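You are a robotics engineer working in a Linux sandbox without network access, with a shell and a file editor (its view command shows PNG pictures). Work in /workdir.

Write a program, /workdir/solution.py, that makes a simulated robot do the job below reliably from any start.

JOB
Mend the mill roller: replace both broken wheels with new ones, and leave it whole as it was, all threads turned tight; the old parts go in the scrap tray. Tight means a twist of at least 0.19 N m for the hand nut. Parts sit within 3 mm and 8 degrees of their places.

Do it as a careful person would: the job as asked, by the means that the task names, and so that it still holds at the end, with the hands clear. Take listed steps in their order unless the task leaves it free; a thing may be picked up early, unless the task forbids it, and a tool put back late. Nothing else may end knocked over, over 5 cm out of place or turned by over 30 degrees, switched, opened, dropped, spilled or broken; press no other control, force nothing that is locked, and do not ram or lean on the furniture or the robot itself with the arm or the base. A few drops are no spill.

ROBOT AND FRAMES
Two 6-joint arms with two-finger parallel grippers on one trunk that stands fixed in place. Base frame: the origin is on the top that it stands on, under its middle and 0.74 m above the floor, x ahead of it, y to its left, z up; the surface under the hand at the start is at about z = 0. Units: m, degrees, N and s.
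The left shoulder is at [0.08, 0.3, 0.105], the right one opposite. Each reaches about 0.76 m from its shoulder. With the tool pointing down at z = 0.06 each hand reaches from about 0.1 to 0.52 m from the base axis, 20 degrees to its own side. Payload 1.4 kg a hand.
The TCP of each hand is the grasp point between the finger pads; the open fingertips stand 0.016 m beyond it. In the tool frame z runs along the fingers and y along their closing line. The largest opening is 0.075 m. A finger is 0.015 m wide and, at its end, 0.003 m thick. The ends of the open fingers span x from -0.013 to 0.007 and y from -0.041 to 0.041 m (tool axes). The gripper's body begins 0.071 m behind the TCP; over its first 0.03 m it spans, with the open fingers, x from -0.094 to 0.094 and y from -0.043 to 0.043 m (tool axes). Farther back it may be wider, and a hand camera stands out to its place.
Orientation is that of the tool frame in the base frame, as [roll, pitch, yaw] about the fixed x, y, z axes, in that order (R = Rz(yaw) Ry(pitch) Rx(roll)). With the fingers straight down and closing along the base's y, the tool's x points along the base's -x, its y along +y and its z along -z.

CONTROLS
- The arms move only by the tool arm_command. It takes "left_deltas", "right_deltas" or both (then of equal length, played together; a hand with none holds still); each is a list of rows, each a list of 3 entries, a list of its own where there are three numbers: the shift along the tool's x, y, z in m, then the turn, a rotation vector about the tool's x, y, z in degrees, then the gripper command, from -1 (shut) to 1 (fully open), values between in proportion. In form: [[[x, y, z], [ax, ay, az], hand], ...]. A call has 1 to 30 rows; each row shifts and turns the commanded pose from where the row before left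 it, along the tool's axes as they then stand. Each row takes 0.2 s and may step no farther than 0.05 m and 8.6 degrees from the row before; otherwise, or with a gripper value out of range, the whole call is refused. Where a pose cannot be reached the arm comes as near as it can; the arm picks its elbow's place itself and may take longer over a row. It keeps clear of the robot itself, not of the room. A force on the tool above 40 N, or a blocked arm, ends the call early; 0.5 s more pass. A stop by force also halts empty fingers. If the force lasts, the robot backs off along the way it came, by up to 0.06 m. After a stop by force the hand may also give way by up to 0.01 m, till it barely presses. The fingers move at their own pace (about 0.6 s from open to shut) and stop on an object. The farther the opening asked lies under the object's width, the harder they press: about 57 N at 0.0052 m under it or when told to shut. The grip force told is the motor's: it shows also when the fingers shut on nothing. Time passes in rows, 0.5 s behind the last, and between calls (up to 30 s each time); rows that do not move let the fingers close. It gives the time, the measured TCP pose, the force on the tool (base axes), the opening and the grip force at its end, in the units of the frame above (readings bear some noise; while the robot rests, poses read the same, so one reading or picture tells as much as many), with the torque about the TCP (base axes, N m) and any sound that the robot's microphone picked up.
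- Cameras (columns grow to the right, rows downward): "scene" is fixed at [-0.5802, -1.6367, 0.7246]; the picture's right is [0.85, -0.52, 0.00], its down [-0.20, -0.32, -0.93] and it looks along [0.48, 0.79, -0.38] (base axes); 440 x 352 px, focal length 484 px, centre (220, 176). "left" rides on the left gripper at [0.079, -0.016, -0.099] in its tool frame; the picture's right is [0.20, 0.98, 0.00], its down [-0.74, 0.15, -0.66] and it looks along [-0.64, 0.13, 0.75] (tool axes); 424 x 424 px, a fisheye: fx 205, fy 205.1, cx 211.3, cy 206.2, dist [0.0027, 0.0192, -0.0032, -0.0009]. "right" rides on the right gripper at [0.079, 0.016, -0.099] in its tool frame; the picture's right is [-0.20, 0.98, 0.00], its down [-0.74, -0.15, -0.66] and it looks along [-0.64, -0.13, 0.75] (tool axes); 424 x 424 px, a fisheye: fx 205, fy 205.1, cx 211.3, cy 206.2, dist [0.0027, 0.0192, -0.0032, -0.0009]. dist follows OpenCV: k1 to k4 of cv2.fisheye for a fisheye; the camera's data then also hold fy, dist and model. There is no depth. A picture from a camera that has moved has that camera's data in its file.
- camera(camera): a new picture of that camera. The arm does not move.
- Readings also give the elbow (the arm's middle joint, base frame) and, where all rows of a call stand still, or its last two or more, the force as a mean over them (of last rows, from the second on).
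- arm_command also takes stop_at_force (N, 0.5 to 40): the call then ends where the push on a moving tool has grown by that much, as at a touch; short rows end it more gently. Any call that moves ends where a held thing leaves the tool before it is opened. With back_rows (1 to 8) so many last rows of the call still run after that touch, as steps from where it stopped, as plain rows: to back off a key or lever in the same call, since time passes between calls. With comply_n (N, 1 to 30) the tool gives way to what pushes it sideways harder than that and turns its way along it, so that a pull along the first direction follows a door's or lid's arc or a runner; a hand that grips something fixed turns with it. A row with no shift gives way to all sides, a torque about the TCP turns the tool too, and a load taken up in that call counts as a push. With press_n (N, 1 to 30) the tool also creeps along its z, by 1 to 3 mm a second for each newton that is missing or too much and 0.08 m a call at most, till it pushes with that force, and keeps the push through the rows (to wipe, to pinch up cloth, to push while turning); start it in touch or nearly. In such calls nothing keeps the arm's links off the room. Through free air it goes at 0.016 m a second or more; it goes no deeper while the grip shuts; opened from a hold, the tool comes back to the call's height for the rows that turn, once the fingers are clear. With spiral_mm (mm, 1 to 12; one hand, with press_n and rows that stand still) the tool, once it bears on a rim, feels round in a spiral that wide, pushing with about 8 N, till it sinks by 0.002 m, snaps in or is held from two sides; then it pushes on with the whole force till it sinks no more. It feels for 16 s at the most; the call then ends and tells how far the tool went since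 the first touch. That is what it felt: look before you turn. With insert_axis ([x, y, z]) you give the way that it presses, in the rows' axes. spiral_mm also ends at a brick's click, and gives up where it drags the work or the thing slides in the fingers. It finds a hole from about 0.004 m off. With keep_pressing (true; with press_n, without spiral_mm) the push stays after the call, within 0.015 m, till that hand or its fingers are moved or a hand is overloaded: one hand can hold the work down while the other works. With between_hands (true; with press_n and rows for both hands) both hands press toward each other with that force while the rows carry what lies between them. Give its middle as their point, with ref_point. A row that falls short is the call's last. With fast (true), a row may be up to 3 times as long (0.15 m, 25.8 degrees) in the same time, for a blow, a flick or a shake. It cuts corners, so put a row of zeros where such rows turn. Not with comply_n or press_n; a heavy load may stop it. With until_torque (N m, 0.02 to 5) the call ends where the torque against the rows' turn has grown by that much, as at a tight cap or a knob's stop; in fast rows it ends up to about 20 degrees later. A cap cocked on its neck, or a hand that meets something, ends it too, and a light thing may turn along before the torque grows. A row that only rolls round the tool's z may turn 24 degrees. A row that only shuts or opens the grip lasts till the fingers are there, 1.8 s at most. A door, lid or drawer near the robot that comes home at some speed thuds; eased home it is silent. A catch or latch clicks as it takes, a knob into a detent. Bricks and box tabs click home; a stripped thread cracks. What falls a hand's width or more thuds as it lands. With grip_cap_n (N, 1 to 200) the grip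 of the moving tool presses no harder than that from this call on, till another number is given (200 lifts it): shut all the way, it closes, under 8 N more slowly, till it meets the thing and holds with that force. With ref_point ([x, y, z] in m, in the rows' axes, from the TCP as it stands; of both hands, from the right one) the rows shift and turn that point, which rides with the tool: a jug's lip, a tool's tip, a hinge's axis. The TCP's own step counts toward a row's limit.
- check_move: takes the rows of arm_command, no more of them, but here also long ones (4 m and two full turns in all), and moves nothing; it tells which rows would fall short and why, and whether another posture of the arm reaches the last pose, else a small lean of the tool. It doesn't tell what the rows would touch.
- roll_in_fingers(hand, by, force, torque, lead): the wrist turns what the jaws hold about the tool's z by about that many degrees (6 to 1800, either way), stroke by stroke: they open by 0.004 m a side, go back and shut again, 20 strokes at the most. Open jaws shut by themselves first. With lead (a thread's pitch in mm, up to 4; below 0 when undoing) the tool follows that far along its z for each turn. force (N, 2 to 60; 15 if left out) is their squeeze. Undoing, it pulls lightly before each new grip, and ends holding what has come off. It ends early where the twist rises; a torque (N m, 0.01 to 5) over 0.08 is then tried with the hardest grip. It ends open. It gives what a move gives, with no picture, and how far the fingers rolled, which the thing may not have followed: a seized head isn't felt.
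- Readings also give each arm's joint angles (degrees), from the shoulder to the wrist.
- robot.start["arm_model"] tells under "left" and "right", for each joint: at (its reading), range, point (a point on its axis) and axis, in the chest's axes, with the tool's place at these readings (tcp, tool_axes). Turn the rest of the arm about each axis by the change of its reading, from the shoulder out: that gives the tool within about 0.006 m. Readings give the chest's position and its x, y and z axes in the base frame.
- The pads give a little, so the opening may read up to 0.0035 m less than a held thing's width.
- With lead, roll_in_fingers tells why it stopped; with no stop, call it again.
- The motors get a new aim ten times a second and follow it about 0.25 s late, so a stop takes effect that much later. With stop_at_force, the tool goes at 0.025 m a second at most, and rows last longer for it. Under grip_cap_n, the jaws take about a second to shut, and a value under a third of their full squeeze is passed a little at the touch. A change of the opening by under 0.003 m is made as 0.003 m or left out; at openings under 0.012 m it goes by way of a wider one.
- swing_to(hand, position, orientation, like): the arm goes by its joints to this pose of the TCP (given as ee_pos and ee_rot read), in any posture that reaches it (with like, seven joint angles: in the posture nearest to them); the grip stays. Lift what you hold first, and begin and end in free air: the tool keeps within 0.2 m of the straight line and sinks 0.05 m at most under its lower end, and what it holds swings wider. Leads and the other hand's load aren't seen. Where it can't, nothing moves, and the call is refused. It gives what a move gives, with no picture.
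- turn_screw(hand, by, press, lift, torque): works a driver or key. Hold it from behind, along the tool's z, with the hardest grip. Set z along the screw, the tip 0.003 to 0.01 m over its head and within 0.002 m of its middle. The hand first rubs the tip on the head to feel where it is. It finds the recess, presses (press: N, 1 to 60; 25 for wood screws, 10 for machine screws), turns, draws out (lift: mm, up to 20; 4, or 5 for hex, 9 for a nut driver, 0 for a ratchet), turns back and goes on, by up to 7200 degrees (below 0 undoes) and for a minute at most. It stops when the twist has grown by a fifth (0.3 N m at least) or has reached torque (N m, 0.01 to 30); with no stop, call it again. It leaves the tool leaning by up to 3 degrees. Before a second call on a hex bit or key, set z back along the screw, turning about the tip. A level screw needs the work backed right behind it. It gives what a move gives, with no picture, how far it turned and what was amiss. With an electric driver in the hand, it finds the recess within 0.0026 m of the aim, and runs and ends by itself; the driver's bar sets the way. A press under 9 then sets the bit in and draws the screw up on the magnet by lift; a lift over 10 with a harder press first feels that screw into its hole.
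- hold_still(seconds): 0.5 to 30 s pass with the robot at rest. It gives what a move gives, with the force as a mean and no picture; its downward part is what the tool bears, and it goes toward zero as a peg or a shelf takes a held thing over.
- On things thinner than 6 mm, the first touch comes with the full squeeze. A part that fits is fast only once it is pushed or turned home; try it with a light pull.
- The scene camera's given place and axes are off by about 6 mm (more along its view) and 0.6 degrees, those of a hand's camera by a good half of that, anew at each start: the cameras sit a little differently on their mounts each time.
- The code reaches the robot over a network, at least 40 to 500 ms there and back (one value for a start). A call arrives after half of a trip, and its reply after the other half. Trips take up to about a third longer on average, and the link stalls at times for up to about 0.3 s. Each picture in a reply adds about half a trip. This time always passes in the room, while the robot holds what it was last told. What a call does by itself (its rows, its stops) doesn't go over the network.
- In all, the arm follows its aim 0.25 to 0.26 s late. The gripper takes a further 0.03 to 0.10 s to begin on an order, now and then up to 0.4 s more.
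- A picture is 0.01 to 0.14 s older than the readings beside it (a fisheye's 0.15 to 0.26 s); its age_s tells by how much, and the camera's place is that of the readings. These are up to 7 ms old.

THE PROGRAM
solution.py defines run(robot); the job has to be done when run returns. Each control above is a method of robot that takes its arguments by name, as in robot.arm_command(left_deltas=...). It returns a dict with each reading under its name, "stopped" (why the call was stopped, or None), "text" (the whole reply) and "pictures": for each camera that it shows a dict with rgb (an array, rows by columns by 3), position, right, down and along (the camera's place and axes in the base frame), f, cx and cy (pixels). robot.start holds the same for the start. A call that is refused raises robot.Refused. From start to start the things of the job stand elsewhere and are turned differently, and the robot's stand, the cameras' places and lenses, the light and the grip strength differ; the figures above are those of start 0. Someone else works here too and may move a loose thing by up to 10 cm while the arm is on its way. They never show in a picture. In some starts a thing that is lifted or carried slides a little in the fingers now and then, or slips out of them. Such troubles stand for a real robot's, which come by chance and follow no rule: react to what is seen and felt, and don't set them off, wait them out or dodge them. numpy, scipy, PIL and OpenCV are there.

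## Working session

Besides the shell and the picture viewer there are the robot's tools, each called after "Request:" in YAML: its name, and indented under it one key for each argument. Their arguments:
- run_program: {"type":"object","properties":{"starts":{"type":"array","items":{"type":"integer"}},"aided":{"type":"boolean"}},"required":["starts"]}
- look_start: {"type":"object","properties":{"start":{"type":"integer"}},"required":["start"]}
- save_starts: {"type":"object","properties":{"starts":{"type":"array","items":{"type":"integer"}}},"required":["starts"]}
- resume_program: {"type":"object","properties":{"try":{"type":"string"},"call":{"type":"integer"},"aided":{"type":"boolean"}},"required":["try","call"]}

Start 0 reads:
time_s: 0.0
left_ee_pos: [0.3075, 0.2974, 0.1327]
left_ee_rot: [-179.8, 0.1, -179.8]
left_force: [-0.5, -0.3, 0.2]
left_ft_torque: [-0.02, 0.0, -0.01]
left_finger_gap: 0.075
left_grasp_force: 0.0
left_joint angles: [0.4, 4.1, 0.0, 98.6, 77.2, 89.8, 0.6]
left_elbow: [0.099, 0.3, 0.368]
right_ee_pos: [0.3873, -0.2197, 0.1325]
right_ee_rot: [179.7, -0.1, -179.4]
right_force: [0.1, 0.0, -0.6]
right_ft_torque: [-0.01, -0.01, 0.02]
right_finger_gap: 0.075
right_grasp_force: 0.0
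right_joint angles: [12.1, 24.5, 0.0, 73.1, 82.5, 89.7, 11.5]
right_elbow: [0.1861, -0.273, 0.3449]
chest position: [0.0, -0.0001, 0.105]
chest axes: [[1.0, 0.0, 0.0], [0.0, 1.0, 0.0], [0.0, 0.0, 1.0]]
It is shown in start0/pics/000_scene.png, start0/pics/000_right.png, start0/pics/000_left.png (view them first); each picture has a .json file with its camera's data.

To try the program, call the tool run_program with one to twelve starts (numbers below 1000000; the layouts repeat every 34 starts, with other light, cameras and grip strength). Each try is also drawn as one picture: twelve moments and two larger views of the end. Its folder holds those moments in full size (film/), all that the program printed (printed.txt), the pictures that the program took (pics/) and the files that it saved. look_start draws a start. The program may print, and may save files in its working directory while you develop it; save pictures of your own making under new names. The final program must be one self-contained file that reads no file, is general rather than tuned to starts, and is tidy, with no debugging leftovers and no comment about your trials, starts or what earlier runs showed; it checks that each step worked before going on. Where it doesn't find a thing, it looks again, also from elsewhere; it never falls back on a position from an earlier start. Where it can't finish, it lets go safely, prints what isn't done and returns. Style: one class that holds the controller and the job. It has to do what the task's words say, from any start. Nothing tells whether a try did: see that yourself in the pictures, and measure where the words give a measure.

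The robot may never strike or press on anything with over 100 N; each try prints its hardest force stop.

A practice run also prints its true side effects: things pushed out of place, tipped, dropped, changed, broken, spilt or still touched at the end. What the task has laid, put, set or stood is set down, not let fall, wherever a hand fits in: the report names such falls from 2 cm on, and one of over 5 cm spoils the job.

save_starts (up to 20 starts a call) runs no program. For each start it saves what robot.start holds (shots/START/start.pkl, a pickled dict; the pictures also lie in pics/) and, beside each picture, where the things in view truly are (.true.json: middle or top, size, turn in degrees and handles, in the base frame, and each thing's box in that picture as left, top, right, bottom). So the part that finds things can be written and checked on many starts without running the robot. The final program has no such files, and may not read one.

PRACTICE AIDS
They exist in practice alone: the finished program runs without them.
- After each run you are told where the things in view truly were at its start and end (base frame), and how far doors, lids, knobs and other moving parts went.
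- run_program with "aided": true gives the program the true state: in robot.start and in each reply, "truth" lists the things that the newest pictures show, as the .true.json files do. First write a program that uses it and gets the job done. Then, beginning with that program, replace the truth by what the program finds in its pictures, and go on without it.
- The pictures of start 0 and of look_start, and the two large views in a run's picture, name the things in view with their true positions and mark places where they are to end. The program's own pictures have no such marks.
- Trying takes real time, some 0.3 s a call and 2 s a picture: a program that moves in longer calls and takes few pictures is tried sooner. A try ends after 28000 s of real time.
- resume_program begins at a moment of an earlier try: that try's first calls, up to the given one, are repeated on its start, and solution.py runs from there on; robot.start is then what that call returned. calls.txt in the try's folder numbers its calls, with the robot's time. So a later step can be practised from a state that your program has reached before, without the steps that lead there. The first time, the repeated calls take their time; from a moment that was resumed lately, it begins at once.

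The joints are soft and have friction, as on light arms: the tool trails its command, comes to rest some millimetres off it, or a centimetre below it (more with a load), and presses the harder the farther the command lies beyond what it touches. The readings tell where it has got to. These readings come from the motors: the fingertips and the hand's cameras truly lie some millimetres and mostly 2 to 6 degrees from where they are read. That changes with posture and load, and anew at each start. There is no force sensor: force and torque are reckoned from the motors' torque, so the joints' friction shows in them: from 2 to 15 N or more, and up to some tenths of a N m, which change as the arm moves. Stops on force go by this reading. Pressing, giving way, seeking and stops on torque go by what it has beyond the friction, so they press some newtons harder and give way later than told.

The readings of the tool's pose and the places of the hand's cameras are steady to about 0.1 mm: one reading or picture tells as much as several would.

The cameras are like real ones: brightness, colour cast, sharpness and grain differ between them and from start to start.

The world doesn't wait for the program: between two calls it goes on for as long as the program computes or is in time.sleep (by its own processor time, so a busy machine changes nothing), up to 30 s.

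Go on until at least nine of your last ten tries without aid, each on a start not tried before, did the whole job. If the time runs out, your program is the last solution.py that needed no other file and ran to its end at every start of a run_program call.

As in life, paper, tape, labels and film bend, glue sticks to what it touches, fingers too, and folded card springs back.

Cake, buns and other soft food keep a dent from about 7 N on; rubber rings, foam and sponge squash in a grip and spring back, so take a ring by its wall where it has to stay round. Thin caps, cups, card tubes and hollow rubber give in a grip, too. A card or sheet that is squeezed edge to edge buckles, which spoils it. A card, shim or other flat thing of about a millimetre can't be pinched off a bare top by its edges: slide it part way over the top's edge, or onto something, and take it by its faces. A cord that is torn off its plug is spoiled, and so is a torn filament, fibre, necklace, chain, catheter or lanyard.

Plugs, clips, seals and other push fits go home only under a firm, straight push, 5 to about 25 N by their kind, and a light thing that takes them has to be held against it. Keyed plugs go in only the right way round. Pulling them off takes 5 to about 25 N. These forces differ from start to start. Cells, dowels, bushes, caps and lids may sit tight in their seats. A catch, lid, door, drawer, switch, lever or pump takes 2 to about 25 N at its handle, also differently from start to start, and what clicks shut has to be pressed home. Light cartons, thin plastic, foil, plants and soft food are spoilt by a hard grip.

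```bash
cd /workdir; ls -laR . | head -50; cat start0/pics/*.json; nproc; free -g; python3 -V
```

```text
.:
total 16
drwxr-xr-x  4 agent agent 4096 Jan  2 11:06 .
drwxr-xr-x 22 root  root  4096 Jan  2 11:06 ..
drwxr-xr-x  2 agent agent 4096 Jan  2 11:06 pics
drwxr-xr-x  3 agent agent 4096 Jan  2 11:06 start0

./pics:
total 8
drwxr-xr-x 2 agent agent 4096 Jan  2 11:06 .
drwxr-xr-x 4 agent agent 4096 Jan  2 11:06 ..

./start0:
total 12
drwxr-xr-x 3 agent agent 4096 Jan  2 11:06 .
drwxr-xr-x 4 agent agent 4096 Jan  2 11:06 ..
drwxr-xr-x 2 agent agent 4096 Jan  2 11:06 pics

./start0/pics:
total 660
drwxr-xr-x 2 agent agent   4096 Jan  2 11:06 .
drwxr-xr-x 3 agent agent   4096 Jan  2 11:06 ..
-rw-r--r-- 1 agent agent    276 Jan  1  1970 000_left.json
-rw-r--r-- 1 agent agent 241625 Jan  1  1970 000_left.png
-rw-r--r-- 1 agent agent    276 Jan  1  1970 000_right.json
-rw-r--r-- 1 agent agent 260155 Jan  1  1970 000_right.png
-rw-r--r-- 1 agent agent    199 Jan  1  1970 000_scene.json
-rw-r--r-- 1 agent agent 149661 Jan  1  1970 000_scene.png
{"position": [0.2281, 0.2805, 0.2331], "right": [-0.2065, 0.9784, -0.0062], "down": [0.7356, 0.1594, 0.6584], "along": [0.6452, 0.1314, -0.7526], "f": 205.0, "cx": 211.3, "cy": 206.2, "fy": 205.1, "dist": [0.0027, 0.0192, -0.0032, -0.0009], "model": "fisheye", "age_s": 0.189}{"position": [0.3071, -0.2059, 0.2313], "right": [0.1929, 0.9812, 0.0038], "down": [0.7404, -0.148, 0.6557], "along": [0.6439, -0.1236, -0.7551], "f": 205.0, "cx": 211.3, "cy": 206.2, "fy": 205.1, "dist": [0.0027, 0.0192, -0.0032, -0.0009], "model": "fisheye", "age_s": 0.223}{"position": [-0.5802, -1.6367, 0.7246], "right": [0.8534, -0.5213, 0.0], "down": [-0.1959, -0.3208, -0.9267], "along": [0.483, 0.7908, -0.3759], "f": 483.6, "cx": 220.0, "cy": 176.0, "age_s": 0.049}2
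               total        used        free      shared  buff/cache   available
Mem:               3           0           3           0           0           3
Swap:              0           0           0
Python 3.13.15
```

View /workdir/start0/pics/000_scene.png

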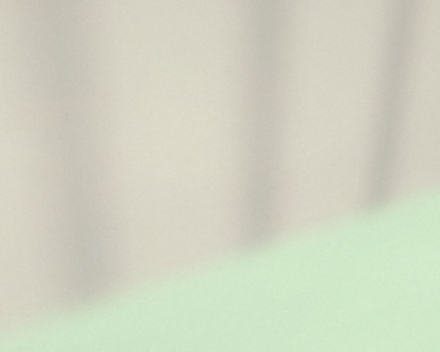

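View /workdir/start0/pics/000_right.png

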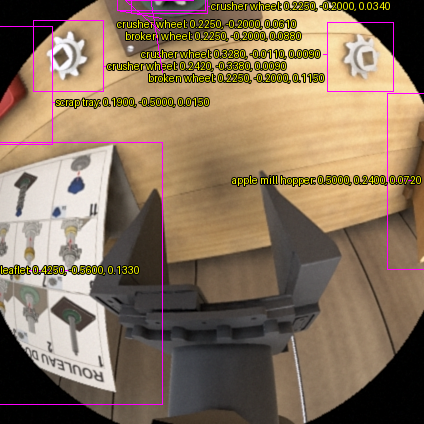

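View /workdir/start0/pics/000_left.png

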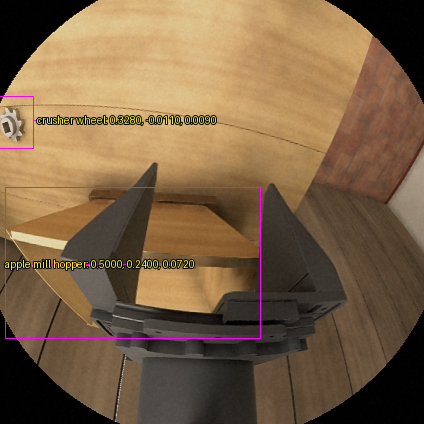

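Request:
save_starts:
  starts: [0,1,2,3,4,5,6,7,8,9,10,11,12,13,14,15,16,17,18,19]

```text
shots/0: start.pkl, pics/000_scene.true.json, pics/000_right.true.json, pics/000_left.true.json
shots/1: start.pkl, pics/000_scene.true.json, pics/000_right.true.json, pics/000_left.true.json
shots/2: start.pkl, pics/000_scene.true.json, pics/000_right.true.json, pics/000_left.true.json
shots/3: start.pkl, pics/000_scene.true.json, pics/000_right.true.json, pics/000_left.true.json
shots/4: start.pkl, pics/000_scene.true.json, pics/000_right.true.json, pics/000_left.true.json
shots/5: start.pkl, pics/000_scene.true.json, pics/000_right.true.json, pics/000_left.true.json
shots/6: start.pkl, pics/000_scene.true.json, pics/000_right.true.json, pics/000_left.true.json
start 7: the simulator could not run this start; take another
shots/8: start.pkl, pics/000_scene.true.json, pics/000_right.true.json, pics/000_left.true.json
shots/9: start.pkl, pics/000_scene.true.json, pics/000_right.true.json, pics/000_left.true.json
shots/10: start.pkl, pics/000_scene.true.json, pics/000_right.true.json, pics/000_left.true.json
shots/11: start.pkl, pics/000_scene.true.json, pics/000_right.true.json, pics/000_left.true.json
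shots/12: start.pkl, pics/000_scene.true.json, pics/000_right.true.json, pics/000_left.true.json
shots/13: start.pkl, pics/000_scene.true.json, pics/000_right.true.json, pics/000_left.true.json
shots/14: start.pkl, pics/000_scene.true.json, pics/000_right.true.json, pics/000_left.true.json
shots/15: start.pkl, pics/000_scene.true.json, pics/000_right.true.json, pics/000_left.true.json
shots/16: start.pkl, pics/000_scene.true.json, pics/000_right.true.json, pics/000_left.true.json
shots/17: start.pkl, pics/000_scene.true.json, pics/000_right.true.json, pics/000_left.true.json
shots/18: start.pkl, pics/000_scene.true.json, pics/000_right.true.json, pics/000_left.true.json
shots/19: start.pkl, pics/000_scene.true.json, pics/000_right.true.json, pics/000_left.true.json
```

Request:
look_start:
  start: 1

```text
time_s: 0.0
left_ee_pos: [0.307, 0.2972, 0.1361]
left_ee_rot: [-179.6, 0.0, -179.8]
left_force: [0.8, -0.7, 0.0]
left_ft_torque: [0.02, -0.02, 0.0]
left_finger_gap: 0.075
left_grasp_force: 0.0
left_joint angles: [0.3, 4.1, 0.0, 97.9, 78.1, 89.6, 0.5]
left_elbow: [0.0989, 0.2999, 0.368]
right_ee_pos: [0.3883, -0.2189, 0.1313]
right_ee_rot: [179.6, 0.1, -179.8]
right_force: [0.0, -0.3, 0.5]
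right_ft_torque: [-0.04, -0.03, 0.01]
right_finger_gap: 0.075
right_grasp_force: 0.1
right_joint angles: [12.1, 24.4, 0.0, 73.3, 82.0, 89.6, 11.9]
right_elbow: [0.1861, -0.273, 0.3451]
chest position: [-0.0, 0.0001, 0.1049]
chest axes: [[1.0, 0.0, 0.0], [0.0, 1.0, 0.0], [0.0, 0.0, 1.0]]
pictures: runs/002_start1/pics/000_scene.png, runs/002_start1/pics/000_right.png, runs/002_start1/pics/000_left.png
```

```bash
cd /workdir; ls shots/0 shots/0/pics; for f in shots/0/pics/*.true.json; do echo $f; cat $f; echo; done; python3 -c "
import pickle
d=pickle.load(open('shots/0/start.pkl','rb'))
for k,v in d.items():
    if k!='pictures': print(k,':',v)
print({k:{a:(b if a!='rgb' else b.shape) for a,b in v.items()} for k,v in d['pictures'].items()})
"; pip list 2>/dev/null
```

```text
shots/0:
pics
start.pkl

shots/0/pics:
000_left.json
000_left.png
000_left.true.json
000_right.json
000_right.png
000_right.true.json
000_scene.json
000_scene.png
000_scene.true.json
shots/0/pics/000_left.true.json
{"time_s": 0.0, "things": [{"name": "crusher wheel", "centre": [0.225, -0.2, 0.034], "size": [0.058, 0.058, 0.017], "yaw": -90.0, "tilt": 0, "foot_top_z": [0.026, 0.043]}, {"name": "crusher wheel", "centre": [0.225, -0.2, 0.061], "size": [0.058, 0.058, 0.017], "yaw": -90.0, "tilt": 0, "foot_top_z": [0.053, 0.07]}, {"name": "crusher wheel", "centre": [0.328, -0.011, 0.009], "size": [0.058, 0.058, 0.017], "yaw": 100.0, "tilt": 0, "foot_top_z": [0.0, 0.017], "box": [-7, 96, 33, 148]}, {"name": "crusher wheel", "centre": [0.242, -0.338, 0.009], "size": [0.058, 0.058, 0.017], "yaw": 6.0, "tilt": 0, "foot_top_z": [0.0, 0.017]}, {"name": "broken wheel", "centre": [0.225, -0.2, 0.088], "size": [0.058, 0.058, 0.017], "yaw": -90.0, "tilt": 0, "foot_top_z": [0.08, 0.097]}, {"name": "broken wheel",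 "centre": [0.225, -0.2, 0.115], "size": [0.058, 0.058, 0.017], "yaw": -90.0, "tilt": 0, "foot_top_z": [0.106, 0.123]}, {"name": "apple mill hopper", "centre": [0.5, 0.24, 0.072], "size": [0.264, 0.264, 0.143], "yaw": -82.0, "tilt": 0, "foot_top_z": [0.0, 0.143], "box": [5, 187, 260, 338]}, {"name": "leaflet", "centre": [0.425, -0.56, 0.133], "size": [0.42, 0.193, 0.265], "yaw": -101.0, "tilt": 0, "foot_top_z": [0.0, 0.265]}, {"name": "scrap tray", "centre": [0.19, -0.5, 0.015], "size": [0.16, 0.12, 0.03], "yaw": -90.0, "tilt": 0, "foot_top_z": [0.0, 0.03]}]}
shots/0/pics/000_right.true.json
{"time_s": 0.0, "things": [{"name": "crusher wheel", "centre": [0.225, -0.2, 0.034], "size": [0.058, 0.058, 0.017], "yaw": -90.0, "tilt": 0, "foot_top_z": [0.026, 0.043], "box": [131, -33, 207, 13]}, {"name": "crusher wheel", "centre": [0.225, -0.2, 0.061], "size": [0.058, 0.058, 0.017], "yaw": -90.0, "tilt": 0, "foot_top_z": [0.053, 0.07], "box": [117, -32, 205, 10]}, {"name": "crusher wheel", "centre": [0.328, -0.011, 0.009], "size": [0.058, 0.058, 0.017], "yaw": 100.0, "tilt": 0, "foot_top_z": [0.0, 0.017], "box": [327, 22, 393, 91]}, {"name": "crusher wheel", "centre": [0.242, -0.338, 0.009], "size": [0.058, 0.058, 0.017], "yaw": 6.0, "tilt": 0, "foot_top_z": [0.0, 0.017], "box": [33, 20, 103, 91]}, {"name": "broken wheel", "centre": [0.225, -0.2, 0.088], "size": [0.058, 0.058, 0.017], "yaw": -90.0, "tilt": 0, "foot_top_z": [0.08, 0.097], "box": [125, -32, 193, 0]}, {"name": "broken wheel", "centre": [0.225, -0.2, 0.115], "size": [0.058, 0.058, 0.017], "yaw": -90.0, "tilt": 0, "foot_top_z": [0.106, 0.123], "box": [148, -31, 176, -16]}, {"name": "apple mill hopper", "centre": [0.5, 0.24, 0.072], "size": [0.264, 0.264, 0.143], "yaw": -82.0, "tilt": 0, "foot_top_z": [0.0, 0.143], "box":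 [387, 93, 447, 269]}, {"name": "leaflet", "centre": [0.425, -0.56, 0.133], "size": [0.42, 0.193, 0.265], "yaw": -101.0, "tilt": 0, "foot_top_z": [0.0, 0.265], "box": [-25, 142, 162, 404]}, {"name": "scrap tray", "centre": [0.19, -0.5, 0.015], "size": [0.16, 0.12, 0.03], "yaw": -90.0, "tilt": 0, "foot_top_z": [0.0, 0.03], "box": [-22, 26, 52, 144]}]}
shots/0/pics/000_scene.true.json
{"time_s": 0.0, "things": [{"name": "crusher wheel", "centre": [0.225, -0.2, 0.034], "size": [0.058, 0.058, 0.017], "yaw": -90.0, "tilt": 0, "foot_top_z": [0.026, 0.043]}, {"name": "crusher wheel", "centre": [0.225, -0.2, 0.061], "size": [0.058, 0.058, 0.017], "yaw": -90.0, "tilt": 0, "foot_top_z": [0.053, 0.07]}, {"name": "crusher wheel", "centre": [0.328, -0.011, 0.009], "size": [0.058, 0.058, 0.017], "yaw": 100.0, "tilt": 0, "foot_top_z": [0.0, 0.017]}, {"name": "crusher wheel", "centre": [0.242, -0.338, 0.009], "size": [0.058, 0.058, 0.017], "yaw": 6.0, "tilt": 0, "foot_top_z": [0.0, 0.017]}, {"name": "broken wheel", "centre": [0.225, -0.2, 0.088], "size": [0.058, 0.058, 0.017], "yaw": -90.0, "tilt": 0, "foot_top_z": [0.08, 0.097]}, {"name": "broken wheel", "centre": [0.225, -0.2, 0.115], "size": [0.058, 0.058, 0.017], "yaw": -90.0, "tilt": 0, "foot_top_z": [0.106, 0.123]}, {"name": "apple mill hopper", "centre": [0.5, 0.24, 0.072], "size": [0.264, 0.264, 0.143], "yaw": -82.0, "tilt": 0, "foot_top_z": [0.0, 0.143]}, {"name": "leaflet", "centre": [0.425, -0.56, 0.133], "size": [0.42, 0.193, 0.265], "yaw": -101.0, "tilt": 0, "foot_top_z": [0.0, 0.265]}, {"name": "scrap tray", "centre": [0.19, -0.5, 0.015], "size": [0.16, 0.12, 0.03], "yaw": -90.0, "tilt": 0, "foot_top_z": [0.0, 0.03]}]}
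stopped : None
text : time_s: 0.0
left_ee_pos: [0.3075, 0.2974, 0.1327]
left_ee_rot: [-179.8, 0.1, -179.8]
left_force: [-0.5, -0.3, 0.2]
left_ft_torque: [-0.02, 0.0, -0.01]
left_finger_gap: 0.075
left_grasp_force: 0.0
left_joint angles: [0.4, 4.1, 0.0, 98.6, 77.2, 89.8, 0.6]
left_elbow: [0.099, 0.3, 0.368]
right_ee_pos: [0.3873, -0.2197, 0.1325]
right_ee_rot: [179.7, -0.1, -179.4]
right_force: [0.1, 0.0, -0.6]
right_ft_torque: [-0.01, -0.01, 0.02]
right_finger_gap: 0.075
right_grasp_force: 0.0
right_joint angles: [12.1, 24.5, 0.0, 73.1, 82.5, 89.7, 11.5]
right_elbow: [0.1861, -0.273, 0.3449]
chest position: [0.0, -0.0001, 0.105]
chest axes: [[1.0, 0.0, 0.0], [0.0, 1.0, 0.0], [0.0, 0.0, 1.0]]
time_s : 0.0
left_ee_pos : [0.3075, 0.2974, 0.1327]
left_ee_rot : [-179.8, 0.1, -179.8]
left_force : [-0.5, -0.3, 0.2]
left_ft_torque : [-0.02, 0.0, -0.01]
left_finger_gap : 0.075
left_grasp_force : 0.0
left_joint angles : [0.4, 4.1, 0.0, 98.6, 77.2, 89.8, 0.6]
left_elbow : [0.099, 0.3, 0.368]
right_ee_pos : [0.3873, -0.2197, 0.1325]
right_ee_rot : [179.7, -0.1, -179.4]
right_force : [0.1, 0.0, -0.6]
right_ft_torque : [-0.01, -0.01, 0.02]
right_finger_gap : 0.075
right_grasp_force : 0.0
right_joint angles : [12.1, 24.5, 0.0, 73.1, 82.5, 89.7, 11.5]
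right_elbow : [0.1861, -0.273, 0.3449]
chest position : [0.0, -0.0001, 0.105]
chest axes : [[1.0, 0.0, 0.0], [0.0, 1.0, 0.0], [0.0, 0.0, 1.0]]
arm_model : {'left': {'at': [0.37, 4.06, 0.01, 98.62, 77.17, 89.76, 0.58], 'range': [[-148.0, 173.0], [-88.0, 118.0], [0.0, 0.0], [2.0, 175.0], [-88.0, 88.0], [2.0, 178.0], [-118.0, 118.0]], 'point': [[0.06, 0.3, -0.0409], [0.08, 0.2998, 0.0], [0.08, 0.2998, 0.0], [0.0987, 0.2997, 0.2634], [0.3509, 0.2981, 0.2681], [0.3906, 0.2979, 0.1942], [0.3512, 0.298, 0.1588]], 'axis': [[0.0, 0.0, -1.0], [0.0064, 1.0, 0.0], [0.0, 0.0, 0.0], [0.0064, 1.0, 0.0], [0.0064, 1.0, 0.0], [1.0, -0.0064, 0.0026], [-0.0026, 0.0042, 1.0]], 'slides': [False, False, False, False, False, False, False], 'tcp': [0.3075, 0.2973, 0.0277], 'tool_axes': [[-1.0, -0.0037, -0.0025], [-0.0037, 1.0, -0.0042], [0.0026, -0.0042, -1.0]]}, 'right': {'at': [12.13, 24.46, 0.0, 73.09, 82.47, 89.68, 11.53], 'range': [[-148.0, 173.0], [-88.0, 118.0], [0.0, 0.0], [2.0, 175.0], [-88.0, 88.0], [2.0, 178.0], [-118.0, 118.0]], 'point': [[0.06, -0.3, -0.0409], [0.0795, -0.2958, 0.0], [0.0795, -0.2958, 0.0], [0.1864, -0.2728, 0.2403], [0.4316, -0.2201, 0.2676], [0.4702, -0.2119, 0.1936], [0.4315, -0.22, 0.1583]], 'axis': [[0.0, 0.0, 1.0], [-0.2101, 0.9777, 0.0], [0.0, 0.0, 0.0], [-0.2101, 0.9777, 0.0], [-0.2101, 0.9777, 0.0], [-0.9777, -0.2101, 0.0004], [-0.0016, 0.0054, -1.0]], 'slides': [False, False, False, False, False, False, False], 'tcp': [0.3873, -0.2197, 0.0274], 'tool_axes': [[-0.9999, -0.0103, 0.0015], [-0.0103, 0.9999, 0.0054], [-0.0016, 0.0054, -1.0]]}}
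{'scene': {'position': array([-0.5802, -1.6367,  0.7246]), 'right': array([ 0.8534, -0.5213,  0.    ]), 'down': array([-0.1959, -0.3208, -0.9267]), 'along': array([ 0.483 ,  0.7908, -0.3759]), 'f': 483.6, 'cx': 220.0, 'cy': 176.0, 'age_s': 0.049, 'rgb': (352, 440, 3)}, 'right': {'position': array([ 0.3071, -0.2059,  0.2313]), 'right': array([0.1929, 0.9812, 0.0038]), 'down': array([ 0.7404, -0.148 ,  0.6557]), 'along': array([ 0.6439, -0.1236, -0.7551]), 'f': 205.0, 'cx': 211.3, 'cy': 206.2, 'fy': 205.1, 'dist': array([ 0.0027,  0.0192, -0.0032, -0.0009]), 'model': 'fisheye', 'age_s': 0.223, 'rgb': (424, 424, 3)}, 'left': {'position': array([0.2281, 0.2805, 0.2331]), 'right': array([-0.2065,  0.9784, -0.0062]), 'down': array([0.7356, 0.1594, 0.6584]), 'along': array([ 0.6452,  0.1314, -0.7526]), 'f': 205.0, 'cx': 211.3, 'cy': 206.2, 'fy': 205.1, 'dist': array([ 0.0027,  0.0192, -0.0032, -0.0009]), 'model': 'fisheye', 'age_s': 0.189, 'rgb': (424, 424, 3)}}
```

View /workdir/runs/002_start1/pics/000_scene.png

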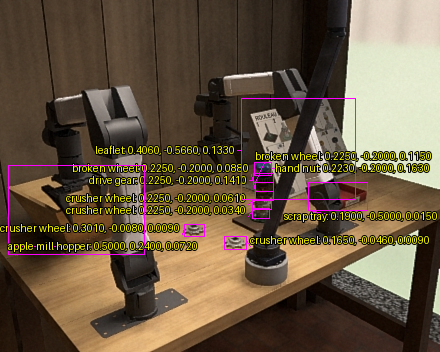

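View /workdir/runs/002_start1/pics/000_right.png

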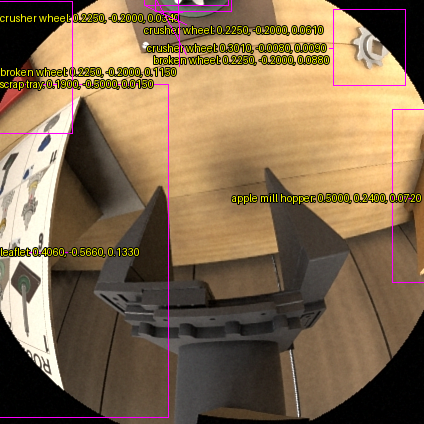

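```bash
cd /workdir; python3 -c "
import json,glob
for s in range(20):
    try: 
        th={}
        L=[]
        for c in ['scene','left','right']:
            t=json.load(open(f'shots/{s}/pics/000_{c}.true.json'))
            for x in t['things']:
                k=(x['name'],tuple(x['centre']))
                if k not in th: th[k]=x
        print('---',s, json.load(open(f'shots/{s}/pics/000_scene.json'))['position'])
        for k,x in th.items(): print('  ',x['name'],x['centre'],x['size'],x['yaw'],x['foot_top_z'], {a:b for a,b in x.items() if a not in ('name','centre','size','yaw','tilt','foot_top_z','box')})
    except Exception as e: print(s,e)
"
python3 -c "
from PIL import Image
import os
S=[s for s in range(20) if os.path.exists(f'shots/{s}/pics/000_scene.png')]
W=Image.new('RGB',(440*4,352*5))
for i,s in enumerate(S):
    W.paste(Image.open(f'shots/{s}/pics/000_scene.png'),((i%4)*440,(i//4)*352))
W.save('pics/scenes.png')
W=Image.new('RGB',(424*5,424*4))
for i,s in enumerate(S):
    W.paste(Image.open(f'shots/{s}/pics/000_right.png'),((i%5)*424,(i//5)*424))
W.save('pics/rights.png')
"
```

```text
--- 0 [-0.5802, -1.6367, 0.7246]
   crusher wheel [0.225, -0.2, 0.034] [0.058, 0.058, 0.017] -90.0 [0.026, 0.043] {}
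   crusher wheel [0.225, -0.2, 0.061] [0.058, 0.058, 0.017] -90.0 [0.053, 0.07] {}
   crusher wheel [0.328, -0.011, 0.009] [0.058, 0.058, 0.017] 100.0 [0.0, 0.017] {}
   crusher wheel [0.242, -0.338, 0.009] [0.058, 0.058, 0.017] 6.0 [0.0, 0.017] {}
   broken wheel [0.225, -0.2, 0.088] [0.058, 0.058, 0.017] -90.0 [0.08, 0.097] {}
   broken wheel [0.225, -0.2, 0.115] [0.058, 0.058, 0.017] -90.0 [0.106, 0.123] {}
   apple mill hopper [0.5, 0.24, 0.072] [0.264, 0.264, 0.143] -82.0 [0.0, 0.143] {}
   leaflet [0.425, -0.56, 0.133] [0.42, 0.193, 0.265] -101.0 [0.0, 0.265] {}
   scrap tray [0.19, -0.5, 0.015] [0.16, 0.12, 0.03] -90.0 [0.0, 0.03] {}
--- 1 [-0.7129, 0.6989, 0.5883]
   crusher wheel [0.225, -0.2, 0.034] [0.058, 0.058, 0.017] -90.0 [0.026, 0.043] {}
   crusher wheel [0.225, -0.2, 0.061] [0.058, 0.058, 0.017] -90.0 [0.053, 0.07] {}
   crusher wheel [0.165, -0.046, 0.009] [0.058, 0.058, 0.017] 174.0 [0.0, 0.017] {}
   crusher wheel [0.301, -0.008, 0.009] [0.058, 0.058, 0.017] 81.0 [0.0, 0.017] {}
   drive gear [0.225, -0.2, 0.141] [0.056, 0.056, 0.015] -90.0 [0.133, 0.148] {}
   hand nut [0.223, -0.2, 0.163] [0.048, 0.046, 0.028] -90.0 [0.149, 0.177] {}
   broken wheel [0.225, -0.2, 0.088] [0.058, 0.058, 0.017] -90.0 [0.08, 0.097] {}
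   broken wheel [0.225, -0.2, 0.115] [0.058, 0.058, 0.017] -90.0 [0.106, 0.123] {}
   apple mill hopper [0.5, 0.24, 0.072] [0.264, 0.264, 0.143] -82.0 [0.0, 0.143] {}
   leaflet [0.406, -0.566, 0.133] [0.42, 0.193, 0.265] -86.0 [0.0, 0.265] {}
   scrap tray [0.19, -0.5, 0.015] [0.16, 0.12, 0.03] -90.0 [0.0, 0.03] {}
2 'centre'
3 'centre'
4 'centre'
5 'centre'
6 'centre'
7 [Errno 2] No such file or directory: 'shots/7/pics/000_scene.true.json'
8 'centre'
9 'centre'
10 'centre'
11 'centre'
12 'centre'
13 'centre'
14 'centre'
15 'centre'
16 'centre'
17 'centre'
18 'centre'
19 'centre'
```

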